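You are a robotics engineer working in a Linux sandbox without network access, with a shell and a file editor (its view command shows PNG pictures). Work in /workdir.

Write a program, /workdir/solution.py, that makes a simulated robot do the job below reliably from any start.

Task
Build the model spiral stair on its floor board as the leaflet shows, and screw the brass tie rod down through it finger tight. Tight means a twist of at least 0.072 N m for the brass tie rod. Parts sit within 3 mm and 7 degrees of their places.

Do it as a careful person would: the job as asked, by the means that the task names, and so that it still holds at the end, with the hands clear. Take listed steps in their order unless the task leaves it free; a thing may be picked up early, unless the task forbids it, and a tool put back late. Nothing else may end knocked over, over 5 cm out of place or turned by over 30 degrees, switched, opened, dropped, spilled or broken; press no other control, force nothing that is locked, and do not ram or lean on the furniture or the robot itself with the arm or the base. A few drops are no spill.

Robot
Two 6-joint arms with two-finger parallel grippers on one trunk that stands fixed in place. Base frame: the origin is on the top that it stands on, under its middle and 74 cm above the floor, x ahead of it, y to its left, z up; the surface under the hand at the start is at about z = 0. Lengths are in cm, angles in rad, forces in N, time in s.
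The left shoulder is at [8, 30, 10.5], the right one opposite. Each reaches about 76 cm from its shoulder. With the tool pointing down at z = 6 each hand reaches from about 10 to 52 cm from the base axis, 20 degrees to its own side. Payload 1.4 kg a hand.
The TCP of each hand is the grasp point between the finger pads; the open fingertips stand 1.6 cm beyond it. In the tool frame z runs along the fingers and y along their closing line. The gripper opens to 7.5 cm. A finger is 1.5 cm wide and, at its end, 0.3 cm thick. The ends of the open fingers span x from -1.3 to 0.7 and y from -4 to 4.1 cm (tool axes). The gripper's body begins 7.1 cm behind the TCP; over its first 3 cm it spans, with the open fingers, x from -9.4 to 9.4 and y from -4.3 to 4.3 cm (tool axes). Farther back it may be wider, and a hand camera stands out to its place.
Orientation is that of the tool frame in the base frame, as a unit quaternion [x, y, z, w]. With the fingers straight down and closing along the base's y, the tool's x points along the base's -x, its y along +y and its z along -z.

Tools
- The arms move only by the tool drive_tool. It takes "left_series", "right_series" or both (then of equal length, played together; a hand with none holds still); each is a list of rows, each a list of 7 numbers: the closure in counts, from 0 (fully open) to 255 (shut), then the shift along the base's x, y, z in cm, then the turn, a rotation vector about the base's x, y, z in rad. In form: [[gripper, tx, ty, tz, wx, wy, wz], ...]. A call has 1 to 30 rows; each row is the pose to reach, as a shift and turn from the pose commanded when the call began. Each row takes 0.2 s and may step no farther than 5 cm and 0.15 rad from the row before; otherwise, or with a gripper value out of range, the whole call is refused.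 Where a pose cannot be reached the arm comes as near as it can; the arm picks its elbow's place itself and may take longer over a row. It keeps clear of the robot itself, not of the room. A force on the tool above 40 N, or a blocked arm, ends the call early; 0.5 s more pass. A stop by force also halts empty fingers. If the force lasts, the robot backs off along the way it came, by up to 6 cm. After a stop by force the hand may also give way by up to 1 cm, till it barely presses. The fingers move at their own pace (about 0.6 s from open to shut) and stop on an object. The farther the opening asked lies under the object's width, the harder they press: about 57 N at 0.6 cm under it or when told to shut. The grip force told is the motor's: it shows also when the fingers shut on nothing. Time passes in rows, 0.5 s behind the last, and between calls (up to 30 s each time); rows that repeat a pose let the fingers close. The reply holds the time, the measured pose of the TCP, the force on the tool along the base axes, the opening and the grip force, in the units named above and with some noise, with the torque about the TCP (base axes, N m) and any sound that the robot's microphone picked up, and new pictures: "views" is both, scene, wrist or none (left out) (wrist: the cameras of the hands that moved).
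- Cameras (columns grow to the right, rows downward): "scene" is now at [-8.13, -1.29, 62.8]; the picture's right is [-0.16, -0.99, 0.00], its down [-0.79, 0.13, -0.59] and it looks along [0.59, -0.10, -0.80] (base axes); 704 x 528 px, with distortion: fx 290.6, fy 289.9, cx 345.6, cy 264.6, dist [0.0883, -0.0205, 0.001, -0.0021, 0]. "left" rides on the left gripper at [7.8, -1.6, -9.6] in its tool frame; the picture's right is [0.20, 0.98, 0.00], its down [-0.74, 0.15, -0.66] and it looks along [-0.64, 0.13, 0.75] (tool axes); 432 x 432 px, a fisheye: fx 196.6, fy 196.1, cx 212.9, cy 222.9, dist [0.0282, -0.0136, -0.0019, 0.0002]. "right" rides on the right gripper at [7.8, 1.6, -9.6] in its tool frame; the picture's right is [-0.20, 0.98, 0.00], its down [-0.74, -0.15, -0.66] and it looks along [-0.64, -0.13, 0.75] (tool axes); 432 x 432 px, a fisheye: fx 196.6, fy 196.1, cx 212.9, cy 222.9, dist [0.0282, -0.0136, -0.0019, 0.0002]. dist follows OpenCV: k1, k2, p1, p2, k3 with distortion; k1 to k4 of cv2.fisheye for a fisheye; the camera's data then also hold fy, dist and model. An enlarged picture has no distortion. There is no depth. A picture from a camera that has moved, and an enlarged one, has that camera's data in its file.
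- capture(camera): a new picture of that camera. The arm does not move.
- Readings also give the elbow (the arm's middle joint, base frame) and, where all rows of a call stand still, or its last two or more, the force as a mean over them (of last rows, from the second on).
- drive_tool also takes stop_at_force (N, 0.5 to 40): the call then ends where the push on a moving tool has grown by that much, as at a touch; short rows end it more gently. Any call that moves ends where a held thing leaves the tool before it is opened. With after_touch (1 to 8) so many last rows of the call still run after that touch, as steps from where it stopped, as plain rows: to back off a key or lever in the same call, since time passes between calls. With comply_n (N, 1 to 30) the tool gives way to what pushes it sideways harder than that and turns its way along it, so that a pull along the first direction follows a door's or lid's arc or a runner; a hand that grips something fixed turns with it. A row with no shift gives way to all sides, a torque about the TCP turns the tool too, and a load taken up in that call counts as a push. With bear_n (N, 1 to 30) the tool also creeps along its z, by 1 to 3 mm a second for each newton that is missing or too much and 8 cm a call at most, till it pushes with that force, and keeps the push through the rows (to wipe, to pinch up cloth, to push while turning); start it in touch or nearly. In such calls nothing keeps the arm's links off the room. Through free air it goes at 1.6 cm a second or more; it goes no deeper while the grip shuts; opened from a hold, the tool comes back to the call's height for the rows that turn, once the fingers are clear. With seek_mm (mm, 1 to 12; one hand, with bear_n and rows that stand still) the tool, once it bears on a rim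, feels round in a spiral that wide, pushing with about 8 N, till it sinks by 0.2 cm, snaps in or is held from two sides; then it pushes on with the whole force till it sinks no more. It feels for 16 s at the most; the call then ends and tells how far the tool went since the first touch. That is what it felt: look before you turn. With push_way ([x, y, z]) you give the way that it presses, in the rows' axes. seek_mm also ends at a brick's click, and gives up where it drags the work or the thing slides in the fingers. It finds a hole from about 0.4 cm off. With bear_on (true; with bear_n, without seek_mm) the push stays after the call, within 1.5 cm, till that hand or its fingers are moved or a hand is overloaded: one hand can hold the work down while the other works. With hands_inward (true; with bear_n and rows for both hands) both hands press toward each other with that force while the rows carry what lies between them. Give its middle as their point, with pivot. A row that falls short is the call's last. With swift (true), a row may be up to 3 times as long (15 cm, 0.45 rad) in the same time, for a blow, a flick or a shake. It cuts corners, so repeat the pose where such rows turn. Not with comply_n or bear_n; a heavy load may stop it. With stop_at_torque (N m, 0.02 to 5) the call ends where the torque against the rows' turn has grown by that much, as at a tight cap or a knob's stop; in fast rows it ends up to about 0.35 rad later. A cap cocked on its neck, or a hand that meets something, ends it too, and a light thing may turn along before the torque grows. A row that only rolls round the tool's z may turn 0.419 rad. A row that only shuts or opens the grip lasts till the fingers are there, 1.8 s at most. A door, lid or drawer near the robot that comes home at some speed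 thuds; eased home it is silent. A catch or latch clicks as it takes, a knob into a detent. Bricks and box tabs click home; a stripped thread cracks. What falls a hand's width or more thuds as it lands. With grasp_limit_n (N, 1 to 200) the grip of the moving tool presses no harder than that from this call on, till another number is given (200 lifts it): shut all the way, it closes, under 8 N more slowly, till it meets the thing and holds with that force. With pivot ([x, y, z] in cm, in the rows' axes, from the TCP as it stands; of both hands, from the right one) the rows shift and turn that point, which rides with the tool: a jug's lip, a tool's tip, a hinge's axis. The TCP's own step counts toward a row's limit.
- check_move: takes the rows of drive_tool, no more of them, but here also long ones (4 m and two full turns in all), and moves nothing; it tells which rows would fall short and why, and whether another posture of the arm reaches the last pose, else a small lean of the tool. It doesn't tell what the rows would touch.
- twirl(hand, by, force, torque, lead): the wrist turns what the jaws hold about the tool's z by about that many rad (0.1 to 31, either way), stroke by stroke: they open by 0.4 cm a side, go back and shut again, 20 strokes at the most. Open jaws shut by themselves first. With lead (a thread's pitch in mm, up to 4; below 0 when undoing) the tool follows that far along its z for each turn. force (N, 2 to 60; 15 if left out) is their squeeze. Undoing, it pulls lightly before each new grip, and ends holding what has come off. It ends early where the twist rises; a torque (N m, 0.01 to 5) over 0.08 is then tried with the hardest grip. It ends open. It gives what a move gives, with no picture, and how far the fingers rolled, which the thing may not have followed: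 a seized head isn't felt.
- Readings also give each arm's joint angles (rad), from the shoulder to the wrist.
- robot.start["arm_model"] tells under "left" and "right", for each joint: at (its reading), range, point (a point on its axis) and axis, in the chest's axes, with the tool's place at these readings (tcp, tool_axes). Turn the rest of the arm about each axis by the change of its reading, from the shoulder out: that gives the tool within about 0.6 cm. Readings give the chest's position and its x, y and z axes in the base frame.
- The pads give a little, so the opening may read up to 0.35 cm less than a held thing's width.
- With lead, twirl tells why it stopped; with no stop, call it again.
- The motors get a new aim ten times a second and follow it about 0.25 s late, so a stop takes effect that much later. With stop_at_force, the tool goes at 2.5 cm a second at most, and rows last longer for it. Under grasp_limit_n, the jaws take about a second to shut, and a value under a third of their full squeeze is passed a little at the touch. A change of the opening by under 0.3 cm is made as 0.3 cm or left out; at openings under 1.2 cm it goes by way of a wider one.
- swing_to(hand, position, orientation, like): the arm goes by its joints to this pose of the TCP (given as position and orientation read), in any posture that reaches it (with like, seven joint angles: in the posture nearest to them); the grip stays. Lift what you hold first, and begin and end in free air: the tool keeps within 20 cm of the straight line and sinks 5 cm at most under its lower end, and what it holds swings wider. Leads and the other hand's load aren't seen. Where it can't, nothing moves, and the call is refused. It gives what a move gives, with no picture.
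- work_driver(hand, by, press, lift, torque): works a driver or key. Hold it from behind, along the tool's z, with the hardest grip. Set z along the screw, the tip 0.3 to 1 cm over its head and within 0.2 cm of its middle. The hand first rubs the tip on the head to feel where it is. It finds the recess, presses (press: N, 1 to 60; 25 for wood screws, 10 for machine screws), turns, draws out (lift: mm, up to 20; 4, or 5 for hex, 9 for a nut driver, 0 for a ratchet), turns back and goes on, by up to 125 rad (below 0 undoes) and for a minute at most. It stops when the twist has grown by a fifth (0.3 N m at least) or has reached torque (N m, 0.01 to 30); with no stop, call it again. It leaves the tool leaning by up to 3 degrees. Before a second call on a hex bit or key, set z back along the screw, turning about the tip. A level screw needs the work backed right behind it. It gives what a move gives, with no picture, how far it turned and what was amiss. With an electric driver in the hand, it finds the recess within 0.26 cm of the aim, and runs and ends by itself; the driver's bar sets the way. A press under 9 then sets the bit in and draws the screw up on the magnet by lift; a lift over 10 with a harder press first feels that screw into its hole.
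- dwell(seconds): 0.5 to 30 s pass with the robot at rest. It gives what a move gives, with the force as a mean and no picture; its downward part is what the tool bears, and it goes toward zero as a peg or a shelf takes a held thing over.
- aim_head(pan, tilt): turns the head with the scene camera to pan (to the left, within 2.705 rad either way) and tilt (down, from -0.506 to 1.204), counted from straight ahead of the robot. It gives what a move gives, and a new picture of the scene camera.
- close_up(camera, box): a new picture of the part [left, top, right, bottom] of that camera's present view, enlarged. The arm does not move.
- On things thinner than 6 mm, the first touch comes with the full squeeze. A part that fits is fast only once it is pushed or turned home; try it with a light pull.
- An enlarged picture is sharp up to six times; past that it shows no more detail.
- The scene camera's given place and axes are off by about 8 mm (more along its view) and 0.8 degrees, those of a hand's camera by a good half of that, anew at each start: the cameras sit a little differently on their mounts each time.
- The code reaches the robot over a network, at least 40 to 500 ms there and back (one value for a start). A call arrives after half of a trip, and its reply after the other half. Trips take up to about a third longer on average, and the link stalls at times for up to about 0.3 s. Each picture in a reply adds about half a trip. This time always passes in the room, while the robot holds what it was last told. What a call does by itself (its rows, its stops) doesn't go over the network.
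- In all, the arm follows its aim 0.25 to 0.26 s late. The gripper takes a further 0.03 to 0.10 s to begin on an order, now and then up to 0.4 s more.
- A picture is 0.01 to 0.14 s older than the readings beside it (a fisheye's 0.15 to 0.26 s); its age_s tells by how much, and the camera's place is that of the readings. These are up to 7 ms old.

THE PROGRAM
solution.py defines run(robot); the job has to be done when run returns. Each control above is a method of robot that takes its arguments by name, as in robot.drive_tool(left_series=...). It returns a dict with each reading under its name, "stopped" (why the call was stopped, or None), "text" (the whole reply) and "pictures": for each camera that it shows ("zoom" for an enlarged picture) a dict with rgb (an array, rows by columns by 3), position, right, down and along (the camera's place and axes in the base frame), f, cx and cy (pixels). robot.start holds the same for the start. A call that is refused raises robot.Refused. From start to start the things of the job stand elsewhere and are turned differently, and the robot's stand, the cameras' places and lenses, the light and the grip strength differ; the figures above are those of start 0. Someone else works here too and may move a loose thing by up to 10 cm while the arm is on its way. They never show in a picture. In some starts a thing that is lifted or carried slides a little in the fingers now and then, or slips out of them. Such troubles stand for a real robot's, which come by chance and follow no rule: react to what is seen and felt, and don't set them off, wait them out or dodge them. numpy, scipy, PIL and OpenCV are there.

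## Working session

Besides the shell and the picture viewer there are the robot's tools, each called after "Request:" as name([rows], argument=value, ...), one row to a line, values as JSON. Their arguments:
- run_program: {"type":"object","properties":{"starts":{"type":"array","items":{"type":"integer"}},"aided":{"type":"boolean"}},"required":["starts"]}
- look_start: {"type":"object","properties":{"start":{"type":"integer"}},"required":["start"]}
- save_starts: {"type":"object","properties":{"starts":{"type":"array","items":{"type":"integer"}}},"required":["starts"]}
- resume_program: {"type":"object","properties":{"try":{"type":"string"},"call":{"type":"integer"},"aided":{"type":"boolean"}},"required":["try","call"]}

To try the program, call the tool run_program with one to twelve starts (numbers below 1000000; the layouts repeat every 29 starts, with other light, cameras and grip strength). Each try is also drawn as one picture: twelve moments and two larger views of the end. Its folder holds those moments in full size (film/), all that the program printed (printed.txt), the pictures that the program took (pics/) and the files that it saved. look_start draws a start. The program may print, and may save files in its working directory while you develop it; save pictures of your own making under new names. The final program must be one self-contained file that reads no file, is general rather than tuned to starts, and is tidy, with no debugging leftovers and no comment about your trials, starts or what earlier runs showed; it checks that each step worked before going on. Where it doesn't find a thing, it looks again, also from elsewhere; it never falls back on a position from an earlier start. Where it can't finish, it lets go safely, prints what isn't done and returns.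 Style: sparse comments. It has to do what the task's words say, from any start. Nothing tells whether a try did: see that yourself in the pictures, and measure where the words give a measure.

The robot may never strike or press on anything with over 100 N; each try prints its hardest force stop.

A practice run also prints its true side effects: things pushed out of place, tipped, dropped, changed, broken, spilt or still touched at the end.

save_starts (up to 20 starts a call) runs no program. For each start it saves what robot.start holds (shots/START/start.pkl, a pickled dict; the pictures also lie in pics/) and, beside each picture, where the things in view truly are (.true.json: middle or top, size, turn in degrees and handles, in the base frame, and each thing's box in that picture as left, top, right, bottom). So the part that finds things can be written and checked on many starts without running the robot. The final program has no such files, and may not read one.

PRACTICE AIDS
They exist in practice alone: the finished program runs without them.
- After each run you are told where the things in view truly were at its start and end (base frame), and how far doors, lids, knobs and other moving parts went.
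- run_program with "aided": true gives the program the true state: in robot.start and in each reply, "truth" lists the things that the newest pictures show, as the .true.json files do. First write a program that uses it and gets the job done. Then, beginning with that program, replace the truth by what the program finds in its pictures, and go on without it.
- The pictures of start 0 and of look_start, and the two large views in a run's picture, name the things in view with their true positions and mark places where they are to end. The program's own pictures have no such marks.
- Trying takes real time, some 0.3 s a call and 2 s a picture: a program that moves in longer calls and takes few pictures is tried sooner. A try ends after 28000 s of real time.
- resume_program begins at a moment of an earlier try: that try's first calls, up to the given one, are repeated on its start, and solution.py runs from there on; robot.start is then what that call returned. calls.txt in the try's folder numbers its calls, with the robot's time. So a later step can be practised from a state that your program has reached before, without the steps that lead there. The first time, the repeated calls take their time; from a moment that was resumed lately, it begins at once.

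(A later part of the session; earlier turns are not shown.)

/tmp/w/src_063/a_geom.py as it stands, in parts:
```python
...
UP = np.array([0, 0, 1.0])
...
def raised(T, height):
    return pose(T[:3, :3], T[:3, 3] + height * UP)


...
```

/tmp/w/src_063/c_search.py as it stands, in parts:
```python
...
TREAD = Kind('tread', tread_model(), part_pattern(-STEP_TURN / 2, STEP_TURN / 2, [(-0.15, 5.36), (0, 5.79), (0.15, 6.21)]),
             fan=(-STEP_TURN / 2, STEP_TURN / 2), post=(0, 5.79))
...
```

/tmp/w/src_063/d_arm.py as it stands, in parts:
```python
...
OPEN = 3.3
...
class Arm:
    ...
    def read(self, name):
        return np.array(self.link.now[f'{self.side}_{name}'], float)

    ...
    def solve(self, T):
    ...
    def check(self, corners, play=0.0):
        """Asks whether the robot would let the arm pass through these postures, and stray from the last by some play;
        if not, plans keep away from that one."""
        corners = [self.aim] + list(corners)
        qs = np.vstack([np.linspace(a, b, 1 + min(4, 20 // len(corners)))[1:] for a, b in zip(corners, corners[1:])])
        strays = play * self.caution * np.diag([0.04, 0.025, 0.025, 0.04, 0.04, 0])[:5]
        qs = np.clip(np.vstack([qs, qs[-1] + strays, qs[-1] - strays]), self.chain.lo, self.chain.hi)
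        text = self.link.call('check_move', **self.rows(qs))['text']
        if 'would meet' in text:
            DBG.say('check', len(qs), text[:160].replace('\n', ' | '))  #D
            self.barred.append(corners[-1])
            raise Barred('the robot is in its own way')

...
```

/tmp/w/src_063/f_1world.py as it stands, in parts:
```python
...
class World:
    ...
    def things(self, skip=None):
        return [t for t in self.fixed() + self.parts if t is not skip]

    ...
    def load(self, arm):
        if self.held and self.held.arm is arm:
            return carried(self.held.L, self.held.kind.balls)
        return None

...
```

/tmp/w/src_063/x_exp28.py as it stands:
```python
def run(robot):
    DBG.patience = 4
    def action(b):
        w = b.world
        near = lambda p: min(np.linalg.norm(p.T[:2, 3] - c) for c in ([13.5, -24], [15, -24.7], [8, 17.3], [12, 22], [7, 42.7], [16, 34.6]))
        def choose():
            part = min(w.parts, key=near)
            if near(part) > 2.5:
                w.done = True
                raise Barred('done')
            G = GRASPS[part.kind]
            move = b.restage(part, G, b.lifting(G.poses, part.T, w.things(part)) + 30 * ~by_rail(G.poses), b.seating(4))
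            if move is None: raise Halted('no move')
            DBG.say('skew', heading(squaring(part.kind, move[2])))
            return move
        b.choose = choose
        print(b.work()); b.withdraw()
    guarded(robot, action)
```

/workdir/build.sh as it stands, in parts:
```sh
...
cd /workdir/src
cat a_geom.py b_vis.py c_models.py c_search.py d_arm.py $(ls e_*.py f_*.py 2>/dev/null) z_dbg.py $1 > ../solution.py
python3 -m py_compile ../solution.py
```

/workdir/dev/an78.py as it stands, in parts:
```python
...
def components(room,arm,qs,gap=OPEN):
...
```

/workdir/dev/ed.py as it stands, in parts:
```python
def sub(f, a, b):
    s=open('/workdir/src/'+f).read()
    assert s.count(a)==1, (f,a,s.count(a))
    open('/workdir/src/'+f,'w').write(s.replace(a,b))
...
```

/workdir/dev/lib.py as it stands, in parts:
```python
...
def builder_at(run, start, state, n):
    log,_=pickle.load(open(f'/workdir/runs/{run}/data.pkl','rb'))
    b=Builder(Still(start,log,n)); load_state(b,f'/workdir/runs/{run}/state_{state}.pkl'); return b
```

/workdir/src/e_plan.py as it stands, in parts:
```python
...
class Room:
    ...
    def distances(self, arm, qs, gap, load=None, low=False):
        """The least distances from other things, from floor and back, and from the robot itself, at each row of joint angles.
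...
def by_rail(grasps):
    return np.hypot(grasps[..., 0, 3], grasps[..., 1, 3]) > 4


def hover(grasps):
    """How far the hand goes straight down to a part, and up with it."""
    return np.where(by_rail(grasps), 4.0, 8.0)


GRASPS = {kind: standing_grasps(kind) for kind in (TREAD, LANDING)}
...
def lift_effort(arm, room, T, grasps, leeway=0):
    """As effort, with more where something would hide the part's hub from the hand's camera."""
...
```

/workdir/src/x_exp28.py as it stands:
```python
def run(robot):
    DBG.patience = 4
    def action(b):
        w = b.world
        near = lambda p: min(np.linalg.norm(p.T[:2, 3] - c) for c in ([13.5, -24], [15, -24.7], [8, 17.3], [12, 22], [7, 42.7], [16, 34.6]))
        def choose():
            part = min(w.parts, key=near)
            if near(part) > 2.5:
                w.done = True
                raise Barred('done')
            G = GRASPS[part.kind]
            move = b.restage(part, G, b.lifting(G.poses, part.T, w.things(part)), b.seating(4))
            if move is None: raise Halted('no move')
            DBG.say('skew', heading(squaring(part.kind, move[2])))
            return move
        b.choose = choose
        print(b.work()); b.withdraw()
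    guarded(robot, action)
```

```bash
cd /workdir; for s in 189 15 102; do echo == $s; grep -E "SETBACK|BARRED|CHOSE|SEATED|restage|check|route|set down|gripped|part moved|glance innov|TEXT|STOPPED|near " runs/064_start$s/log.txt | cut -c1-290 | tail -42; done
```

```text
== 189
[27 22s] route left 1 [[30.0, 16.0, 12.0]]
[31 33s] route left 1 [[46.0, 20.0, 12.0]]
[34 38s] glance innovation [ 5.56  1.04  1.89 -0.47 -0.16 -0.3 ] 3 3
[34 38s] route left 2 [[22.0, 46.0, 18.0], [13.0, 47.0, 12.0]]
[37 45s] glance innovation [  0.28 -12.46   3.3   -0.27  -0.35  -0.85] 3 2
[37 45s] route left 1 [[22.0, 55.0, 26.0]]
[40 50s] restage tread [   7.62   17.45    0.   -175.37    0.      0.  ] 4.451 [ 35.33  46.72   0.   -49.33   0.     0.  ]
[40 50s] CHOSE left tread [   7.62   17.45    0.   -175.37    0.      0.  ] grasp yaw 101.459 tilt 0.24 [ 6.1  -0.5   6.18] [ 35.33  46.72   0.   -49.33   0.     0.  ]
[40 50s] route left 2 [[1.0, 15.0, 12.0], [1.0, 17.0, 10.0]]
[41 50s] check 22 left hand would fall short: row 11, 12, 13, 14, 15, 16, 17, 18, 19, 20, 21, 22 (row 11: the arm would meet the robot's body; short by 0.7 cm and 0.0 rad; no cle
[41 50s] BARRED check:907 < go:1781 < move:1792 < pick:2025 < step:2243 < advance:2749 < proceed:2786
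[42 50s] restage tread [   7.62   17.45    0.   -175.37    0.      0.  ] 4.942 [ 37.66  39.     0.   -12.12   0.     0.  ]
[42 50s] CHOSE left tread [   7.62   17.45    0.   -175.37    0.      0.  ] grasp yaw 132.0 tilt 0.14 [-0.15  0.16  2.13] [ 37.66  39.     0.   -12.12   0.     0.  ]
[42 50s] route left 1 [[8.0, 17.0, 10.0]]
[45 64s] glance innovation [ 6.11 -3.47  1.9  -0.46 -0.27  0.49] 3 3
[47 66s] TEXT left hand out of reach, approached as far as the arm can: row 3 (row 3: the arm would meet the robot's body; short by 1.0 cm and 0.0 rad)
[48 67s] SETBACK the arm fell short send:885 < follow:918 < line:940 < pick:2035 < step:2243 < advance:2749 < proceed:2786 < work:2809
[49 69s] route left 1 [[22.0, 55.0, 26.0]]
[62 75s] restage tread [   7.63   17.46    0.   -175.39    0.      0.  ] 4.843 [35.76 45.13  0.    1.68  0.    0.  ]
[62 75s] CHOSE left tread [   7.63   17.46    0.   -175.39    0.      0.  ] grasp yaw 132.0 tilt 0.28 [-0.29  0.32  2.1 ] [35.76 45.13  0.    1.68  0.    0.  ]
[62 75s] route left 2 [[12.0, 20.0, 15.0], [8.0, 17.0, 10.0]]
[65 93s] glance innovation [ 0.75 -1.02  1.27 -0.18  0.25  0.12] 2 2
[67 95s] TEXT left hand out of reach, approached as far as the arm can: row 3 (row 3: the arm would meet the robot's body; short by 1.1 cm and 0.0 rad)
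[68 96s] SETBACK the arm fell short send:885 < follow:918 < line:940 < pick:2035 < step:2243 < advance:2749 < proceed:2786 < work:2809
[69 98s] route left 1 [[23.0, 54.0, 25.0]]
[93 104s] route left 1 [[27.0, 16.0, 13.0]]
[97 127s] route left 1 [[48.0, 18.0, 13.0]]
[100 132s] glance innovation [-3.18  0.44  1.59 -0.52 -0.16 -0.02] 3 3
[103 132s] route left 2 [[16.0, 47.0, 14.0], [10.0, 48.0, 12.0]]
[107 144s] route left 1 [[22.0, 56.0, 26.0]]
[110 148s] restage tread [   7.63   17.45    0.   -175.41    0.      0.  ] 4.973 [36.43 45.63  0.    8.65  0.    0.  ]
[110 148s] CHOSE left tread [   7.63   17.45    0.   -175.41    0.      0.  ] grasp yaw 120.0 tilt 0.14 [-0.11  0.19  2.13] [36.43 45.63  0.    8.65  0.    0.  ]
[110 148s] route left 1 [[8.0, 17.0, 10.0]]
[113 157s] glance innovation [ 4.16 -3.81  2.89 -0.3  -0.12  0.36] 2 2
[117 160s] near [ 1.2   0.05 -0.81  0.21  0.22 -0.15] 0.961
[124 173s] gripped 1.89 27.4 [ 0.36 -0.95  1.83 -1.04 -0.43 -0.01]
[127 175s] set down [0. 0. 1.] [36.43 45.63  0.  ] 0
[127 175s] route left 2 [[14.0, 14.0, 13.0], [36.0, 46.0, 10.0]]
[137 196s] glance innovation [ -1.56 -11.17   4.26   0.78   0.19  -1.44] 4 4
[137 196s] part moved [36.43 45.63  0.    8.65  0.    0.  ] [36.61 44.63  0.    7.29  0.    0.  ]
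[137 196s] BARRED choose:2938 < step:2241 < advance:2749 < proceed:2786
[137 196s] route left 1 [[22.0, 56.0, 26.0]]
== 15
[26 20s] route left 1 [[30.0, 16.0, 12.0]]
[30 29s] route left 1 [[46.0, 20.0, 12.0]]
[33 32s] glance innovation [ 4.52  4.4   1.63 -0.43 -0.38  0.18] 3 3
[33 32s] route left 1 [[13.0, 47.0, 12.0]]
[36 38s] glance innovation [  0.63 -12.64   2.13  -0.27  -0.84  -0.65] 3 2
[36 38s] route left 1 [[21.0, 54.0, 26.0]]
[39 42s] restage tread [   7.47   16.26    0.   -175.19    0.      0.  ] 5.448 [  12.51   10.98    0.   -178.88    0.      0.  ]
[39 42s] CHOSE right tread [   7.47   16.26    0.   -175.19    0.      0.  ] grasp yaw -60.0 tilt 0.56 [-0.46  0.79  2.17] [  12.51   10.98    0.   -178.88    0.      0.  ]
[39 42s] route right 1 [[24.0, 9.0, 12.0]]
[43 51s] route right 2 [[18.0, 7.0, 14.0], [8.0, 16.0, 10.0]]
[44 51s] check 22 right hand would fall short: row 11, 12, 13, 14, 19, 20, 21, 22 (row 11: the arm would meet the robot's body; short by 0.5 cm and 0.0 rad; no clear posture reac
[44 51s] BARRED check:907 < go:1781 < move:1792 < pick:2025 < step:2243 < advance:2749 < proceed:2786
[44 51s] route right 1 [[23.0, -53.0, 24.0]]
[47 58s] restage tread [   7.47   16.26    0.   -175.19    0.      0.  ] 5.074 [ 39.45  40.81   0.   -12.38   0.     0.  ]
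[47 58s] CHOSE left tread [   7.47   16.26    0.   -175.19    0.      0.  ] grasp yaw 132.0 tilt 0.14 [-0.15  0.16  2.13] [ 39.45  40.81   0.   -12.38   0.     0.  ]
[47 58s] route left 2 [[17.0, 32.0, 19.0], [8.0, 16.0, 10.0]]
[50 67s] glance innovation [ 4.52 -2.54  1.94 -0.41 -0.04  0.79] 3 3
[54 69s] near [ 0.82 -0.2  -0.95  0.01  0.13 -0.03] 0.942
[58 76s] gripped 1.9 27.5 [-0.12  0.15  0.78 -0.04 -0.26 -0.05]
[61 78s] set down [0. 0. 1.] [39.45 40.81  0.  ] 0
[61 78s] route left 2 [[12.0, 18.0, 11.0], [39.0, 41.0, 10.0]]
[71 95s] glance innovation [ 1.03 -0.32  2.34 -0.08 -0.3  -0.54] 3 3
[71 95s] BARRED choose:2938 < step:2241 < advance:2749 < proceed:2786
[72 98s] route left 1 [[22.0, 54.0, 26.0]]
== 102
[26 23s] restage tread [   7.69   17.35    0.   -175.76    0.      0.  ] 4.677 [ 40.44  44.82   0.   -71.14   0.     0.  ]
[26 23s] CHOSE left tread [   7.69   17.35    0.   -175.76    0.      0.  ] grasp yaw 101.459 tilt 0.24 [ 6.1  -0.5   6.18] [ 40.44  44.82   0.   -71.14   0.     0.  ]
[26 23s] route left 1 [[30.0, 16.0, 12.0]]
[30 38s] route left 2 [[3.0, 14.0, 13.0], [2.0, 17.0, 10.0]]
[31 38s] check 22 left hand would fall short: row 11, 12, 13, 14, 15, 16, 17, 18, 19, 20, 21, 22 (row 11: the arm would meet the robot's body; short by 0.5 cm and 0.0 rad; no cle
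[31 38s] BARRED check:907 < go:1781 < move:1792 < pick:2025 < step:2243 < advance:2749 < proceed:2786
[31 38s] route left 1 [[22.0, 55.0, 26.0]]
[34 44s] restage tread [   7.69   17.35    0.   -175.76    0.      0.  ] 5.129 [42.18 42.26  0.   -9.42  0.    0.  ]
[34 44s] CHOSE left tread [   7.69   17.35    0.   -175.76    0.      0.  ] grasp yaw 132.0 tilt 0.14 [-0.15  0.16  2.13] [42.18 42.26  0.   -9.42  0.    0.  ]
[34 44s] route left 2 [[24.0, 37.0, 23.0], [8.0, 17.0, 10.0]]
[37 54s] glance innovation [ 4.95 -1.13  1.2  -0.33 -0.39  0.47] 3 3
[39 56s] TEXT left hand out of reach, approached as far as the arm can: row 3 (row 3: the arm would meet the robot's body; short by 0.8 cm and 0.0 rad)
[40 57s] SETBACK the arm fell short send:885 < follow:918 < line:940 < pick:2035 < step:2243 < advance:2749 < proceed:2786 < work:2809
[41 59s] route left 2 [[21.0, 40.0, 24.0], [22.0, 55.0, 26.0]]
[72 67s] route left 1 [[49.0, 12.0, 12.0]]
[75 95s] glance innovation [ 1.34  3.88 -1.08 -0.18 -0.18 -0.06] 2 2
[79 95s] route left 1 [[12.0, 48.0, 12.0]]
[82 104s] glance innovation [-0.74 -9.71  0.56 -0.4  -0.44 -0.37] 3 2
[82 104s] route left 1 [[22.0, 55.0, 26.0]]
[85 109s] restage tread [   7.7    17.35    0.   -175.82    0.      0.  ] 5.454 [  12.52   13.26    0.   -152.37    0.      0.  ]
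[85 109s] CHOSE right tread [   7.7    17.35    0.   -175.82    0.      0.  ] grasp yaw -72.0 tilt 0.56 [-0.28  0.87  2.17] [  12.52   13.26    0.   -152.37    0.      0.  ]
[85 109s] route right 1 [[27.0, 11.0, 13.0]]
[89 121s] route right 1 [[8.0, 17.0, 10.0]]
[90 121s] check 18 right hand would fall short: row 7, 8, 9, 10, 11, 13, 15, 16, 17, 18 (row 7: the arm would meet the robot's body; short by 2.1 cm and 0.0 rad; no clear posture 
[90 121s] BARRED check:907 < go:1781 < move:1792 < pick:2025 < step:2243 < advance:2749 < proceed:2786
[90 121s] route right 1 [[24.0, -53.0, 24.0]]
[94 130s] restage tread [   7.7    17.35    0.   -175.82    0.      0.  ] 4.584 [  14.09   13.52    0.   -151.96    0.      0.  ]
[94 130s] CHOSE left tread [   7.7    17.35    0.   -175.82    0.      0.  ] grasp yaw 101.459 tilt 0.32 [ 6.11 -0.53  6.14] [  14.09   13.52    0.   -151.96    0.      0.  ]
[94 130s] route left 2 [[3.0, 20.0, 14.0], [2.0, 17.0, 10.0]]
[95 130s] check 22 left hand would fall short: row 11, 12, 13, 14, 15, 16, 17, 18, 19, 20, 21, 22 (row 11: the arm would meet the robot's body; short by 0.9 cm and 0.0 rad; no cle
[95 130s] BARRED check:907 < go:1781 < move:1792 < pick:2025 < step:2243 < advance:2749 < proceed:2786
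[96 130s] restage tread [   7.7    17.35    0.   -175.82    0.      0.  ] 5.22 [39.27 41.32  0.    6.03  0.    0.  ]
[96 130s] CHOSE left tread [   7.7    17.35    0.   -175.82    0.      0.  ] grasp yaw 120.0 tilt 0.14 [-0.11  0.19  2.13] [39.27 41.32  0.    6.03  0.    0.  ]
[96 130s] route left 1 [[8.0, 17.0, 10.0]]
[99 145s] glance innovation [0.02 0.71 0.38 0.04 0.15 0.07] 1 1
[103 148s] near [ 1.26  0.07 -1.44  0.35 -0.08  0.19] 0.962
[106 153s] gripped 1.9 27.9 [ 0.9  -0.38  0.76 -0.42 -0.06 -0.04]
[109 156s] set down [0. 0. 1.] [39.27 41.32  0.  ] 0
[109 156s] route left 2 [[18.0, 17.0, 16.0], [39.0, 41.0, 10.0]]
[119 176s] glance innovation [ 2.18 -0.96  2.84  0.16 -0.42  0.29] 3 3
[119 176s] BARRED choose:2938 < step:2241 < advance:2749 < proceed:2786
[120 179s] route left 1 [[22.0, 55.0, 26.0]]
```

```bash
cd /workdir; ls runs/064_start189/*.pkl; cat > dev/an90.py <<'EOF'
exec(open('/workdir/dev/an78.py').read().split("if __name__")[0])
b=builder_at('064_start189',15,'0048',48); w=b.world
part=min(w.parts,key=lambda p:np.linalg.norm(p.T[:2,3]-[8,17.3])); G=GRASPS[TREAD]
for arm in b.arms:
    arm.barred=[]
    room=w.room(arm,w.things(part)); e=lift_effort(arm,room,part.T,G.poses)
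    for g in np.argsort(e+G.cost)[:22]:
        if np.isinf(e[g]): break
        T=G.poses[g]; qs=arm.solve(np.array([raised(part.T,h*hover(T))@T for h in (0,0.4,1)]))
        print(arm.side,'rail' if by_rail(T) else 'hub ','yaw %.0f tilt %.2f'%(np.degrees(math.atan2(-T[0,1],T[1,1])), math.asin(T[:3,2]@np.cross(T[:3,1],UP))),'e %.1f'%e[g],components(room,arm,qs).min(0),room.distances(arm,qs,OPEN,low=True).min(1),qs[0])
EOF
python3 dev/an90.py
```

```text
runs/064_start189/data.pkl
runs/064_start189/state_0041.pkl
runs/064_start189/state_0048.pkl
runs/064_start189/state_0068.pkl
runs/064_start189/state_0137.pkl
left rail yaw 101 tilt 0.24 e 58.8 [2.14 4.19 1.23] [4.   9.46 1.23] [ 1.73 -0.6   2.5   1.1   1.67  0.39]
left hub  yaw 132 tilt -0.28 e 82.0 [1.03 5.25 3.37] [3.22 3.06 1.03] [1.08 0.04 2.34 1.12 1.48 0.27]
left rail yaw 101 tilt 0.32 e 79.8 [2.1  3.79 1.02] [4.   8.47 1.02] [ 1.78 -0.68  2.54  1.08  1.72  0.42]
left hub  yaw 120 tilt -0.14 e 88.4 [1.22 2.82 0.95] [4.   4.56 0.95] [ 1.19 -0.1   2.41  1.05  1.54  0.17]
left hub  yaw 132 tilt -0.14 e 89.4 [0.94 4.38 2.67] [4.   4.56 0.94] [ 1.12 -0.12  2.42  1.05  1.52  0.31]
left hub  yaw 132 tilt -0.00 e 107.0 [0.76 3.67 2.33] [4.   6.   0.76] [ 1.17 -0.28  2.51  0.99  1.57  0.36]
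left hub  yaw 144 tilt -0.28 e 115.5 [0.69 6.36 4.88] [2.83 2.81 0.69] [1.   0.01 2.37 1.09 1.45 0.39]
left rail yaw 101 tilt 0.40 e 112.9 [2.08 3.47 0.7 ] [4.   7.44 0.7 ] [ 1.84 -0.77  2.58  1.07  1.77  0.46]
left hub  yaw 144 tilt -0.14 e 127.5 [0.56 5.76 4.51] [4.   4.31 0.56] [ 1.05 -0.14  2.45  1.03  1.5   0.45]
left hub  yaw 132 tilt 0.14 e 140.2 [0.43 3.28 1.98] [4.   5.85 0.43] [ 1.23 -0.44  2.59  0.95  1.63  0.43]
left rail yaw 101 tilt 0.48 e 145.7 [2.04 3.25 0.37] [4.   6.38 0.37] [ 1.91 -0.85  2.62  1.06  1.84  0.51]
left rail yaw 101 tilt 0.16 e 151.6 [2.18 4.68 1.53] [4.   9.8  0.32] [ 1.69 -0.51  2.46  1.13  1.63  0.35]
left hub  yaw 156 tilt -0.28 e 155.4 [0.3  7.48 5.6 ] [2.91 2.81 0.3 ] [ 0.92 -0.03  2.41  1.08  1.42  0.52]
left hub  yaw 144 tilt -0.00 e 158.2 [0.26 5.43 4.12] [4.   5.75 0.26] [ 1.12 -0.29  2.53  0.99  1.57  0.53]
left rail yaw 96 tilt 0.16 e 155.5 [1.78 3.6  0.46] [4.   9.8  0.28] [ 1.7  -0.51  2.46  1.12  1.62  0.26]
left hub  yaw 120 tilt -0.00 e 165.6 [0.75 1.83 0.19] [4.   6.   0.19] [ 1.22 -0.26  2.5   0.99  1.57  0.2 ]
left rail yaw 101 tilt 0.56 e 166.2 [1.34 3.13 0.18] [4.   5.31 0.18] [ 1.99 -0.93  2.65  1.05  1.92  0.57]
left rail yaw 96 tilt 0.24 e 171.6 [1.54 3.15 0.12] [4.   9.46 0.12] [ 1.73 -0.6   2.5   1.1   1.65  0.29]
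left hub  yaw 132 tilt 0.28 e 181.2 [0.04 3.23 1.58] [4.   5.06 0.04] [ 1.32 -0.6   2.66  0.93  1.72  0.5 ]
left hub  yaw 156 tilt -0.14 e 182.2 [0.03 7.24 4.74] [4.   4.31 0.03] [ 0.99 -0.17  2.48  1.03  1.48  0.6 ]
left rail yaw 101 tilt 0.64 e 183.0 [0.63 3.12 0.02] [4.   4.22 0.02] [ 2.09 -1.    2.69  1.06  2.01  0.65]
left hub  yaw 144 tilt 0.14 e 196.5 [-0.1   5.37  3.23] [ 4.   5.6 -0.1] [ 1.21 -0.44  2.6   0.96  1.65  0.61]
right hub  yaw -72 tilt 0.56 e 93.6 [ 0.91 20.46 21.06] [2.12 1.48 0.91] [ 1.48  0.5   1.65  0.48  1.32 -0.42]
right hub  yaw -60 tilt 0.56 e 108.0 [ 0.76 20.11 21.  ] [2.57 1.48 0.76] [ 1.45  0.54  1.58  0.58  1.21 -0.64]
right hub  yaw 144 tilt -0.42 e 103.2 [ 0.82  3.69 19.65] [1.74 1.33 0.82] [1.3  0.67 1.49 0.86 1.17 1.88]
right hub  yaw 144 tilt -0.28 e 116.5 [ 0.69  2.9  18.35] [2.83 2.81 0.69] [1.35 0.69 1.4  0.96 1.31 1.91]
right hub  yaw -84 tilt 0.56 e 129.4 [ 0.83 20.5  20.94] [2.27 1.48 0.55] [ 1.51  0.48  1.7   0.42  1.44 -0.21]
right hub  yaw 144 tilt -0.14 e 130.3 [ 0.56  2.3  16.95] [4.   4.31 0.56] [1.4  0.72 1.3  1.07 1.44 1.95]
right hub  yaw -48 tilt 0.56 e 142.1 [ 0.43 19.46 20.01] [2.65 1.48 0.43] [ 1.43  0.6   1.48  0.71  1.12 -0.87]
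right hub  yaw 156 tilt -0.42 e 139.8 [ 0.46  4.59 18.27] [1.79 1.33 0.46] [1.29 0.79 1.28 1.05 1.15 1.64]
right hub  yaw 156 tilt -0.28 e 156.9 [ 0.3   4.05 17.82] [2.91 2.81 0.3 ] [1.34 0.78 1.23 1.09 1.29 1.68]
right hub  yaw -36 tilt 0.56 e 190.5 [-0.03 18.53 19.05] [ 1.66  1.23 -0.03] [ 1.42  0.67  1.36  0.87  1.06 -1.11]
right hub  yaw -96 tilt 0.56 e 213.7 [ 0.55 20.24 21.24] [ 3.6   1.48 -0.23] [ 1.54  0.47  1.71  0.4   1.56 -0.01]
```

```bash
cd /workdir; python3 - <<'EOF'
exec(open('/workdir/dev/ed.py').read())
f='d_arm.py'
sub(f,'''        qs = np.vstack([np.linspace(a, b, 1 + min(4, 20 // len(corners)))[1:] for a, b in zip(corners, corners[1:])])
        strays = play * self.caution * np.diag([0.04, 0.025, 0.025, 0.04, 0.04, 0])[:5]
        qs = np.clip(np.vstack([qs, qs[-1] + strays, qs[-1] - strays]), self.chain.lo, self.chain.hi)
''','''        legs = [np.linspace(a, b, 1 + min(4, 20 // len(corners)))[1:] + np.sign(b - a) * self.FRICTION for a, b in zip(corners, corners[1:])]
        strays = play * self.caution * np.diag([0.04, 0.025, 0.025, 0.04, 0.04, 0])[:5]
        qs = np.clip(np.vstack(legs + [corners[-1] + strays, corners[-1] - strays]), self.chain.lo, self.chain.hi)
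''')
EOF
./build.sh x_exp28.py
```

```text
(no output)
```

Request:
run_program(starts=[189,102,45], aided=true)

```text
start 189: the program ran to its end; ended at 252 s after 170 calls; force stops 0; side effects: none; picture: runs/065_start189/film.png
truly, at the start (base frame, cm): stair floor board middle [29.7, 13.8, 3.2], turned -97.0 degrees; stair tread middle [43.6, 27.8, 3.3], turned -82.0 degrees; stair tread middle [10.8, -0.4, 3.3], turned -99.0 degrees; stair tread middle [34.3, 29.2, 3.3], turned -41.0 degrees; stair tread middle [44.1, 9.7, 3.3], turned -100.0 degrees; stair tread middle [5.4, 17.1, 3.3], turned -176.0 degrees; stair tread middle [32.7, -5.8, 3.3], turned 86.0 degrees; stair tread middle [32.3, -16.9, 3.3], turned 176.0 degrees; stair tread middle [25.0, 29.6, 3.3], turned -54.0 degrees; stair landing middle [50.0, -6.0, 3.4], turned -102.0 degrees; brass tie rod middle [25.4, 39.1, 9.6], turned 90.0 degrees; red doll t-shirt middle [35.8, -37.8, 2.0], its own corners (two of the hem, then the upper outer ends) [[31.4, -35.7, 0.1], [34.6, -36.1, 0.2], [29.6, -34.8, 0.3], [38.9, -43.2, 0.1]], the middle of its top edge [36.6, -30.9, 0.2], 28% lying open; leaflet middle [62.4, 14.0, 13.3], turned -90.0 degrees; fire log pack middle [35.0, 55.0, 0.9], turned -82.0 degrees; brick panel pack middle [24.5, 55.0, 0.8], turned -10.0 degrees; brown card box right lid wing middle [32.5, 65.9, 0.2], turned to 0.0 degrees (shut 90.0, open 0.0)
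truly, at the end (base frame, cm): stair floor board middle [29.7, 13.8, 3.2], turned -97.0 degrees; stair tread middle [43.6, 27.8, 3.3], turned -82.0 degrees; stair tread middle [10.8, -0.4, 3.3], turned -99.0 degrees; stair tread middle [34.3, 29.2, 3.3], turned -41.0 degrees; stair tread middle [44.1, 9.7, 3.3], turned -100.0 degrees; stair tread middle [27.5, 50.1, 3.3], turned 3.0 degrees; stair tread middle [32.7, -5.8, 3.3], turned 86.0 degrees; stair tread middle [15.3, 38.8, 3.3], turned -173.0 degrees; stair tread middle [32.3, -16.9, 3.3], turned 176.0 degrees; stair tread middle [25.0, 29.6, 3.3], turned -54.0 degrees; stair landing middle [50.0, -6.0, 3.4], turned -102.0 degrees; brass tie rod middle [25.4, 39.1, 9.6], turned 90.0 degrees; brick panel pack middle [24.8, 55.5, 0.8], turned -9.0 degrees; brown card box right back ear middle [23.8, 64.8, 0.2], turned to 0.0 degrees (shut 90.0, open 0.0); fire log pack middle [35.0, 55.0, 0.9], turned -82.0 degrees; brown card box right side middle [14.8, 64.8, 0.2], turned to -0.0 degrees (shut 90.0, open 0.0)
truly, parts that move: brown card box right lid wing turns from 90 (shut) to 0 (open) degrees: 0 at the start, 0 to 0 on the way, 0 at the end; brown card box right back ear turns from 90 (shut) to 0 (open) degrees: 0 at the start, 0 to 0 on the way, 0 at the end; brown card box right side turns from 90 (shut) to 0 (open) degrees: -0 at the start, -0 to -0 on the way, -0 at the end; brown card box right front ear turns from 90 (shut) to 0 (open) degrees: -0 at the start, -0 to -0 on the way, -0 at the end
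None
real 267 cpu 56 stack 0 tight False twist False 0 ['the arm fell short', 'the arm fell short']

start 102: the program ran to its end; ended at 184 s after 118 calls; force stops 0; side effects: none; picture: runs/065_start102/film.png
truly, at the start (base frame, cm): stair floor board middle [29.7, 13.8, 3.2], turned -97.0 degrees; stair tread middle [43.6, 27.8, 3.3], turned -82.0 degrees; stair tread middle [10.8, -0.4, 3.3], turned -99.0 degrees; stair tread middle [34.3, 29.2, 3.3], turned -41.0 degrees; stair tread middle [44.1, 9.7, 3.3], turned -100.0 degrees; stair tread middle [5.4, 17.1, 3.3], turned -176.0 degrees; stair tread middle [32.7, -5.8, 3.3], turned 86.0 degrees; stair tread middle [32.3, -16.9, 3.3], turned 176.0 degrees; stair tread middle [25.0, 29.6, 3.3], turned -54.0 degrees; stair landing middle [50.0, -6.0, 3.4], turned -102.0 degrees; brass tie rod middle [25.4, 39.1, 9.6], turned 90.0 degrees; red doll t-shirt middle [35.8, -37.8, 2.0], its own corners (two of the hem, then the upper outer ends) [[31.4, -35.7, 0.1], [34.6, -36.1, 0.2], [29.6, -34.8, 0.3], [38.9, -43.2, 0.1]], the middle of its top edge [36.6, -30.9, 0.2], 28% lying open; leaflet middle [62.4, 14.0, 13.3], turned -90.0 degrees; fire log pack middle [35.0, 55.0, 0.9], turned -82.0 degrees; brick panel pack middle [24.5, 55.0, 0.8], turned -10.0 degrees; brown card box right lid wing middle [32.5, 65.9, 0.2], turned to 0.0 degrees (shut 90.0, open 0.0)
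truly, at the end (base frame, cm): stair floor board middle [29.7, 13.8, 3.2], turned -97.0 degrees; stair tread middle [43.6, 27.8, 3.3], turned -82.0 degrees; stair tread middle [10.8, -0.4, 3.3], turned -99.0 degrees; stair tread middle [34.3, 29.2, 3.3], turned -41.0 degrees; stair tread middle [44.1, 9.7, 3.3], turned -100.0 degrees; stair tread middle [42.5, 41.0, 3.3], turned 6.0 degrees; stair tread middle [32.7, -5.8, 3.3], turned 86.0 degrees; stair tread middle [15.3, 38.8, 3.3], turned -173.0 degrees; stair tread middle [32.3, -16.9, 3.3], turned 176.0 degrees; stair tread middle [25.0, 29.6, 3.3], turned -54.0 degrees; stair landing middle [50.0, -6.0, 3.4], turned -102.0 degrees; brass tie rod middle [25.4, 39.1, 9.6], turned 90.0 degrees; brick panel pack middle [24.5, 55.0, 0.8], turned -10.0 degrees; fire log pack middle [35.0, 55.0, 0.9], turned -82.0 degrees; brown card box right side middle [14.8, 64.8, 0.2], turned to -0.0 degrees (shut 90.0, open 0.0); brown card box right lid wing middle [32.5, 65.9, 0.2], turned to 0.0 degrees (shut 90.0, open 0.0)
truly, parts that move: brown card box right lid wing turns from 90 (shut) to 0 (open) degrees: 0 at the start, 0 to 0 on the way, 0 at the end; brown card box right back ear turns from 90 (shut) to 0 (open) degrees: 0 at the start, 0 to 0 on the way, 0 at the end; brown card box right side turns from 90 (shut) to 0 (open) degrees: -0 at the start, -0 to -0 on the way, -0 at the end; brown card box right front ear turns from 90 (shut) to 0 (open) degrees: -0 at the start, -0 to -0 on the way, -0 at the end
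None
real 193 cpu 44 stack 0 tight False twist False 0 ['the arm fell short']

start 45: the program ran to its end; ended at 102 s after 67 calls; force stops 0; side effects: none; picture: runs/065_start45/film.png
truly, at the start (base frame, cm): stair floor board middle [31.4, 33.4, 3.2], turned -85.0 degrees; stair tread middle [14.6, 23.1, 3.3], turned 20.0 degrees; stair tread middle [35.0, 4.5, 3.3], turned 134.0 degrees; stair tread middle [9.7, 52.4, 3.3], turned 169.0 degrees; stair tread middle [32.7, 13.3, 3.3], turned -18.0 degrees; stair tread middle [20.9, 50.8, 3.3], turned -74.0 degrees; stair tread middle [12.0, 14.7, 3.3], turned -177.0 degrees; stair tread middle [27.4, 50.0, 3.3], turned -87.0 degrees; stair tread middle [44.8, 26.9, 3.3], turned 92.0 degrees; stair tread middle [41.8, 49.0, 3.3], turned 55.0 degrees; stair landing middle [22.6, 6.3, 3.4], turned 71.0 degrees; brass tie rod middle [25.4, 59.1, 9.6], turned 90.0 degrees; red doll t-shirt middle [35.8, -17.8, 2.0], its own corners (two of the hem, then the upper outer ends) [[31.4, -15.7, 0.1], [34.6, -16.1, 0.2], [29.6, -14.8, 0.3], [38.9, -23.2, 0.1]], the middle of its top edge [36.6, -10.9, 0.2], 28% lying open; leaflet middle [62.4, 34.0, 13.3], turned -90.0 degrees; folded red doll t-shirt middle [34.5, -53.0, 3.0], turned -89.0 degrees; folded red doll t-shirt middle [35.3, -52.7, 1.0], turned -91.0 degrees
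truly, at the end (base frame, cm): stair floor board middle [31.4, 33.4, 3.2], turned -85.0 degrees; stair tread middle [17.7, -3.1, 3.3], turned -89.0 degrees; stair tread middle [35.0, 4.5, 3.3], turned 134.0 degrees; stair tread middle [9.7, 52.4, 3.3], turned 169.0 degrees; stair tread middle [32.7, 13.3, 3.3], turned -18.0 degrees; stair tread middle [20.9, 50.8, 3.3], turned -74.0 degrees; stair tread middle [12.0, 14.7, 3.3], turned -177.0 degrees; stair tread middle [27.4, 50.0, 3.3], turned -87.0 degrees; stair tread middle [44.8, 26.9, 3.3], turned 92.0 degrees; stair tread middle [41.8, 49.0, 3.3], turned 55.0 degrees; stair landing middle [22.6, 6.3, 3.4], turned 71.0 degrees; folded red doll t-shirt middle [34.5, -53.0, 3.0], turned -89.0 degrees; folded red doll t-shirt middle [35.3, -52.7, 1.0], turned -91.0 degrees; brown card box right lid wing middle [32.5, 85.9, 0.2], turned to 0.0 degrees (shut 90.0, open 0.0); red doll t-shirt middle [35.8, -17.8, 2.0], its own corners (two of the hem, then the upper outer ends) [[31.4, -15.7, 0.1], [34.6, -16.1, 0.2], [29.6, -14.8, 0.3], [38.9, -23.2, 0.1]], the middle of its top edge [36.6, -10.9, 0.2], 28% lying open
truly, parts that move: brown card box right lid wing turns from 90 (shut) to 0 (open) degrees: 0 at the start, 0 to 0 on the way, 0 at the end
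None
real 94 cpu 12 stack 0 tight False twist False 0 []
```

```bash
cd /workdir; for s in 189 102; do echo == $s; grep -E "SETBACK|BARRED|CHOSE|SEATED|restage|check|route|set down|gripped|part moved|glance innov|TEXT|STOPPED|near " runs/065_start$s/log.txt | cut -c1-290 | tail -52; done; python3 - <<'EOF'
import pickle,numpy as np
np.set_printoptions(precision=3,suppress=True,linewidth=200)
log,data=pickle.load(open('/workdir/runs/065_start102/data.pkl','rb'))
for k,(n,a,r) in enumerate(log):
    if n=='drive_tool' and 'out of reach' in r['text']:
        for j in (k-3,k-2,k-1,k,k+1):
            n,a,r=log[j]; print(j+1,n,r['text'][:400]); 
            if 'left_series' in a: print(np.array(a['left_series']))
            print(r.get('left_joint angles'))
EOF
```

```text
== 189
[37 46s] route left 1 [[22.0, 55.0, 26.0]]
[40 51s] restage tread [   7.62   17.45    0.   -175.39    0.      0.  ] 4.713 [ 35.35  46.72   0.   -49.33   0.     0.  ]
[40 51s] CHOSE left tread [   7.62   17.45    0.   -175.39    0.      0.  ] grasp yaw 101.459 tilt 0.24 [ 6.1  -0.5   6.18] [ 35.35  46.72   0.   -49.33   0.     0.  ]
[40 51s] route left 2 [[1.0, 15.0, 12.0], [1.0, 17.0, 10.0]]
[41 51s] check 22 left hand would fall short: row 10, 11, 12, 13, 14, 15, 16, 17, 18, 19, 20, 21, 22 (row 10: the arm would meet the robot's body; short by 0.4 cm and 0.0 rad; no
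[41 51s] BARRED check:907 < go:1781 < move:1792 < pick:2025 < step:2243 < advance:2749 < proceed:2786
[42 51s] restage tread [   7.62   17.45    0.   -175.39    0.      0.  ] 4.944 [ 37.68  39.     0.   -12.12   0.     0.  ]
[42 51s] CHOSE left tread [   7.62   17.45    0.   -175.39    0.      0.  ] grasp yaw 132.0 tilt 0.14 [-0.15  0.16  2.13] [ 37.68  39.     0.   -12.12   0.     0.  ]
[42 51s] route left 1 [[8.0, 17.0, 10.0]]
[45 66s] glance innovation [ 6.26 -2.95  2.   -0.43 -0.26  0.54] 3 3
[47 68s] TEXT left hand out of reach, approached as far as the arm can: row 3 (row 3: the arm would meet the robot's body; short by 1.0 cm and 0.0 rad)
[48 69s] SETBACK the arm fell short send:885 < follow:918 < line:940 < pick:2035 < step:2243 < advance:2749 < proceed:2786 < work:2809
[49 71s] route left 1 [[22.0, 55.0, 26.0]]
[76 77s] route left 1 [[46.0, 19.0, 12.0]]
[79 102s] glance innovation [-4.05 -3.39  0.74 -0.12 -0.04 -0.02] 3 3
[81 102s] route left 1 [[17.0, 50.0, 15.0]]
[84 109s] glance innovation [-0.98  0.29 -0.22 -0.65 -0.38  0.37] 3 2
[84 109s] route left 1 [[22.0, 55.0, 26.0]]
[87 114s] restage tread [   7.62   17.46    0.   -175.37    0.      0.  ] 4.927 [ 34.56  42.95   0.   -74.21   0.     0.  ]
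[87 114s] CHOSE left tread [   7.62   17.46    0.   -175.37    0.      0.  ] grasp yaw 101.459 tilt 0.32 [ 6.11 -0.53  6.14] [ 34.56  42.95   0.   -74.21   0.     0.  ]
[87 114s] route left 2 [[3.0, 20.0, 14.0], [1.0, 17.0, 10.0]]
[88 114s] check 22 left hand would fall short: row 10, 11, 12, 13, 14, 15, 16, 17, 18, 19, 20, 21, 22 (row 10: the arm would meet the robot's body; short by 0.4 cm and 0.0 rad; no
[88 114s] BARRED check:907 < go:1781 < move:1792 < pick:2025 < step:2243 < advance:2749 < proceed:2786
[89 114s] restage tread [   7.62   17.46    0.   -175.37    0.      0.  ] 4.602 [40.01 41.79  0.   -2.27  0.    0.  ]
[89 114s] CHOSE left tread [   7.62   17.46    0.   -175.37    0.      0.  ] grasp yaw 132.0 tilt 0.28 [-0.29  0.32  2.1 ] [40.01 41.79  0.   -2.27  0.    0.  ]
[89 114s] route left 2 [[24.0, 31.0, 22.0], [8.0, 17.0, 10.0]]
[92 128s] glance innovation [ 1.33 -1.67  0.82 -0.11  0.07  0.11] 2 2
[94 130s] TEXT left hand out of reach, approached as far as the arm can: row 3 (row 3: the arm would meet the robot's body; short by 0.8 cm and 0.0 rad)
[95 131s] SETBACK the arm fell short send:885 < follow:918 < line:940 < pick:2035 < step:2243 < advance:2749 < proceed:2786 < work:2809
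[97 136s] route left 1 [[23.0, 54.0, 25.0]]
[121 142s] route left 1 [[29.0, 16.0, 13.0]]
[125 164s] route left 3 [[22.0, 32.0, 21.0], [18.0, 40.0, 17.0], [16.0, 47.0, 13.0]]
[129 173s] glance innovation [  3.83 -11.3    2.45  -0.31  -0.03  -0.3 ] 2 1
[129 173s] route left 1 [[22.0, 55.0, 26.0]]
[132 177s] restage tread [   7.62   17.46    0.   -175.37    0.      0.  ] 5.605 [  14.11   12.89    0.   -148.09    0.      0.  ]
[132 177s] CHOSE right tread [   7.62   17.46    0.   -175.37    0.      0.  ] grasp yaw -72.0 tilt 0.56 [-0.28  0.87  2.17] [  14.11   12.89    0.   -148.09    0.      0.  ]
[132 177s] route right 1 [[30.0, 11.0, 13.0]]
[136 188s] route right 1 [[8.0, 17.0, 10.0]]
[137 188s] check 18 right hand would fall short: row 6, 7, 8, 9, 10, 11, 12, 13, 14, 15, 16, 17, 18 (row 6: the arm would meet the robot's body; short by 1.6 cm and 0.0 rad; no cle
[137 188s] BARRED check:907 < go:1781 < move:1792 < pick:2025 < step:2243 < advance:2749 < proceed:2786
[137 188s] route right 1 [[24.0, -53.0, 25.0]]
[141 197s] restage tread [   7.62   17.46    0.   -175.37    0.      0.  ] 4.79 [24.38 50.43  0.    3.16  0.    0.  ]
[141 197s] CHOSE left tread [   7.62   17.46    0.   -175.37    0.      0.  ] grasp yaw 120.0 tilt 0.14 [-0.11  0.19  2.13] [24.38 50.43  0.    3.16  0.    0.  ]
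[141 197s] route left 1 [[8.0, 17.0, 10.0]]
[144 207s] glance innovation [ 7.1  -2.14  2.41 -0.65 -0.13  0.63] 2 2
[148 210s] near [ 1.64  0.14 -0.53  0.27  0.28 -0.16] 0.959
[155 222s] gripped 1.89 28.0 [ 0.53 -2.75  2.1  -2.39 -0.87 -0.36]
[158 225s] set down [0. 0. 1.] [24.38 50.43  0.  ] 0
[158 225s] route left 2 [[32.0, 48.0, 22.0], [24.0, 50.0, 10.0]]
[168 246s] glance innovation [ 0.81  0.62  0.91 -0.01 -0.34  0.26] 2 2
[168 246s] BARRED choose:2938 < step:2241 < advance:2749 < proceed:2786
[168 246s] route left 1 [[22.0, 55.0, 26.0]]
== 102
[26 23s] restage tread [   7.69   17.35    0.   -175.76    0.      0.  ] 4.676 [ 40.44  44.82   0.   -71.14   0.     0.  ]
[26 23s] CHOSE left tread [   7.69   17.35    0.   -175.76    0.      0.  ] grasp yaw 101.459 tilt 0.24 [ 6.1  -0.5   6.18] [ 40.44  44.82   0.   -71.14   0.     0.  ]
[26 23s] route left 1 [[30.0, 16.0, 12.0]]
[30 40s] route left 2 [[3.0, 14.0, 13.0], [2.0, 17.0, 10.0]]
[31 40s] check 22 left hand would fall short: row 11, 12, 13, 14, 15, 16, 17, 18, 19, 20, 21, 22 (row 11: the arm would meet the robot's body; short by 0.9 cm and 0.0 rad; no cle
[31 40s] BARRED check:907 < go:1781 < move:1792 < pick:2025 < step:2243 < advance:2749 < proceed:2786
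[31 40s] route left 1 [[22.0, 55.0, 26.0]]
[34 46s] restage tread [   7.69   17.35    0.   -175.76    0.      0.  ] 5.118 [42.17 42.25  0.   -9.42  0.    0.  ]
[34 46s] CHOSE left tread [   7.69   17.35    0.   -175.76    0.      0.  ] grasp yaw 132.0 tilt 0.14 [-0.15  0.16  2.13] [42.17 42.25  0.   -9.42  0.    0.  ]
[34 46s] route left 2 [[24.0, 37.0, 23.0], [8.0, 17.0, 10.0]]
[37 56s] glance innovation [ 4.63 -1.53  0.65 -0.41 -0.41  0.49] 3 3
[39 58s] TEXT left hand out of reach, approached as far as the arm can: row 3 (row 3: the arm would meet the robot's body; short by 0.8 cm and 0.0 rad)
[40 59s] SETBACK the arm fell short send:885 < follow:918 < line:940 < pick:2035 < step:2243 < advance:2749 < proceed:2786 < work:2809
[42 64s] route left 1 [[22.0, 55.0, 26.0]]
[70 70s] route left 1 [[49.0, 12.0, 12.0]]
[73 98s] glance innovation [ 1.59  3.89 -0.82  0.18 -0.1  -0.12] 2 2
[77 98s] route left 1 [[12.0, 48.0, 12.0]]
[80 107s] glance innovation [-0.63 -9.19  0.98 -0.34 -0.32 -0.93] 3 2
[80 107s] route left 1 [[22.0, 55.0, 26.0]]
[83 112s] restage tread [   7.69   17.35    0.   -175.76    0.      0.  ] 4.658 [  20.68   -3.34    0.   -115.      0.      0.  ]
[83 112s] CHOSE left tread [   7.69   17.35    0.   -175.76    0.      0.  ] grasp yaw 101.459 tilt 0.32 [ 6.11 -0.53  6.14] [  20.68   -3.34    0.   -115.      0.      0.  ]
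[83 112s] route left 2 [[3.0, 20.0, 14.0], [2.0, 17.0, 10.0]]
[84 112s] check 22 left hand would fall short: row 11, 12, 13, 14, 15, 16, 17, 18, 19, 20, 21, 22 (row 11: the arm would meet the robot's body; short by 1.1 cm and 0.0 rad; no cle
[84 112s] BARRED check:907 < go:1781 < move:1792 < pick:2025 < step:2243 < advance:2749 < proceed:2786
[85 112s] restage tread [   7.69   17.35    0.   -175.76    0.      0.  ] 5.972 [ 21.83  -6.59   0.   172.68   0.     0.  ]
[85 112s] CHOSE right tread [   7.69   17.35    0.   -175.76    0.      0.  ] grasp yaw -72.0 tilt 0.56 [-0.28  0.87  2.17] [ 21.83  -6.59   0.   172.68   0.     0.  ]
[85 112s] route right 1 [[31.0, 4.0, 12.0]]
[88 128s] route right 2 [[18.0, 8.0, 16.0], [8.0, 17.0, 10.0]]
[89 128s] check 22 right hand would fall short: row 12, 13, 14, 17, 19, 20, 21, 22 (row 12: the arm would meet the robot's body; short by 2.2 cm and 0.0 rad; no clear posture reac
[89 128s] BARRED check:907 < go:1781 < move:1792 < pick:2025 < step:2243 < advance:2749 < proceed:2786
[89 128s] route right 1 [[23.0, -53.0, 25.0]]
[92 135s] restage tread [   7.69   17.35    0.   -175.76    0.      0.  ] 4.652 [39.26 41.31  0.    6.03  0.    0.  ]
[92 135s] CHOSE left tread [   7.69   17.35    0.   -175.76    0.      0.  ] grasp yaw 120.0 tilt 0.14 [-0.11  0.19  2.13] [39.26 41.31  0.    6.03  0.    0.  ]
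[92 135s] route left 1 [[8.0, 17.0, 10.0]]
[95 144s] glance innovation [ 0.03  0.46  0.76  0.07  0.12 -0.18] 1 1
[99 147s] near [ 1.15  0.25 -1.1   0.29 -0.05  0.15] 0.971
[102 153s] gripped 1.9 28.3 [ 0.91 -0.8   0.04 -0.91 -0.43  0.13]
[105 156s] set down [0. 0. 1.] [39.26 41.31  0.  ] 0
[105 156s] route left 2 [[14.0, 13.0, 13.0], [39.0, 41.0, 10.0]]
[115 176s] glance innovation [ 1.66 -1.74  2.44  0.16 -0.31  0.02] 3 3
[115 176s] BARRED choose:2938 < step:2241 < advance:2749 < proceed:2786
[116 179s] route left 1 [[22.0, 55.0, 26.0]]
36 drive_tool t: 56.1
left_position: [9.52, 18.27, 10.4]
left_orientation: [0.391, 0.914, 0.053, -0.094]
left_contact_force: [0.1, 0.1, -0.7]
left_wrist_torque: [0.02, -0.01, -0.06]
left_finger_gap: 3.19
left_gripper_force: 0.0
left_joint angles: [1.114, -0.222, 0.0, 2.164, 1.41, 1.527, 0.3]
left_elbow: [4.31, 33.42, 36.3]
right_position: [22.85, -53.69, 24.83]
right_orientation: [0.446, 0.867, -0.103, 0.196]
r
[[143.      0.307  -1.231  -0.337  -0.002   0.004  -0.002]
 [143.      1.066  -3.09   -0.506  -0.01   -0.003  -0.035]
 [143.      1.939  -5.965  -0.831  -0.022  -0.013  -0.085]
 [143.      2.47   -8.907  -1.249  -0.036  -0.023  -0.137]
 [143.      2.643 -11.874  -1.773  -0.051  -0.031  -0.191]
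 [143.      2.444 -14.818  -2.415  -0.067  -0.038  -0.247]
 [143.      2.1   -16.741  -2.914  -0.079  -0.043  -0.286]
 [143.      1.867 -17.678  -3.186  -0.085  -0.044  -0.306]
 [143.      2.1   -18.637  -4.142  -0.133   0.002  -0.342]
 [143.      2.188 -19.886  -4.724  -0.148   0.028  -0.401]
 [143.      2.14  -21.751  -5.579  -0.166   0.069  -0.49 ]
 [143.      1.88  -23.579  -6.413  -0.182   0.112  -0.579]
 [143.      1.415 -25.349  -7.226  -0.194   0.157  -0.667]
 [143.      0.754 -27.032  -8.014  -0.203   0.203  -0.755]
 [143.     -0.088 -28.605  -8.778  -0.208   0.252  -0.842]
 [143.     -1.097 -30.048  -9.515  -0.21    0.302  -0.929]
 [143.     -2.254 -31.341 -10.226  -0.208   0.353  -1.015]
 [143.     -3.536 -32.467 -10.907  -0.201   0.406  -1.1  ]
 [143.     -4.922 -33.414 -11.56   -0.191   0.46   -1.184]
 [143.     -6.386 -34.169 -12.182  -0.176   0.515  -1.267]
 [143.     -7.904 -34.726 -12.772  -0.157   0.57   -1.349]
 [143.     -9.447 -35.082 -13.33   -0.133   0.627  -1.429]
 [143.    -10.992 -35.235 -13.855  -0.104   0.683  -1.508]
 [143.    -12.509 -35.189 -14.345  -0.07    0.74   -1.586]
 [143.    -13.494 -35.051 -14.653  -0.045   0.777  -1.636]
 [143.    -13.974 -34.951 -14.801  -0.031   0.796  -1.661]
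 [143.    -13.974 -34.951 -14.801  -0.031   0.796  -1.661]
 [143.    -13.974 -34.951 -14.801  -0.031   0.796  -1.661]
 [143.    -13.319 -35.479 -14.522  -0.035   0.742  -1.676]]
[1.114, -0.222, 0.0, 2.164, 1.41, 1.527, 0.3]
37 capture taken
None
38 check_move every row is in reach
[[143.     -0.368  -0.211  -2.612   0.016   0.018   0.   ]
 [143.     -0.435  -0.212  -4.643   0.018   0.019  -0.001]
 [143.     -0.582  -0.042  -6.625   0.02    0.02   -0.003]
 [143.     -0.804   0.294  -8.54    0.021   0.022  -0.005]
 [143.     -0.634  -0.019  -8.047   0.006   0.005  -0.035]
 [143.     -0.363   0.197  -8.222   0.022   0.013  -0.007]
 [143.     -0.561   0.611  -8.275   0.022   0.013  -0.007]
 [143.     -0.572   0.635  -7.786   0.031   0.017  -0.007]
 [143.      0.113   0.277  -8.1     0.018  -0.019  -0.013]
 [143.      0.028   0.163  -8.047   0.006   0.005   0.021]
 [143.     -0.242  -0.058  -7.87   -0.01   -0.002  -0.007]
 [143.     -0.044  -0.472  -7.809  -0.01   -0.002  -0.007]
 [143.     -0.028  -0.506  -8.291  -0.019  -0.007  -0.007]
 [143.     -0.713  -0.144  -7.982  -0.006   0.03   -0.001]]
None
39 drive_tool t: 58.3
left_position: [9.2, 18.47, 7.55]
left_orientation: [0.396, 0.911, 0.061, -0.102]
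left_contact_force: [0.9, 0.8, 1.8]
left_wrist_torque: [0.06, -0.01, -0.09]
left_finger_gap: 3.19
left_gripper_force: 0.0
left_joint angles: [1.129, -0.188, 0.0, 2.262, 1.3, 1.529, 0.305]
left_elbow: [4.71, 32.7, 36.4]
left hand out of reach, approached as far as the arm can: row 3 (row 3: the arm would meet 
[[143.     -0.466   0.14   -1.225   0.024   0.022  -0.007]
 [143.     -0.555   0.164  -2.437   0.024   0.022  -0.007]
 [143.     -0.681   0.194  -4.253   0.023   0.022  -0.006]
 [143.     -0.76    0.21   -5.463   0.022   0.022  -0.006]
 [143.     -0.801   0.224  -6.067   0.022   0.022  -0.006]
 [143.     -0.801   0.224  -6.067   0.022   0.022  -0.006]
 [143.     -0.801   0.224  -6.067   0.022   0.022  -0.006]
 [143.     -0.335   0.076  -5.552   0.007   0.006  -0.008]]
[1.129, -0.188, 0.0, 2.262, 1.3, 1.529, 0.305]
40 swing_to t: 59.2
left_position: [9.33, 18.32, 7.49]
left_orientation: [0.395, 0.912, 0.058, -0.098]
left_contact_force: [-0.5, -0.1, 0.0]
left_wrist_torque: [-0.01, -0.03, 0.03]
left_finger_gap: 3.19
left_gripper_force: 0.0
left_joint angles: [1.127, -0.188, 0.0, 2.262, 1.293, 1.529, 0.304]
left_elbow: [4.71, 32.6, 36.38]
right_position: [22.85, -53.68, 24.84]
right_orientation: [0.446, 0.867, -0.103, 0.19
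[1.127, -0.188, 0.0, 2.262, 1.293, 1.529, 0.304]
```

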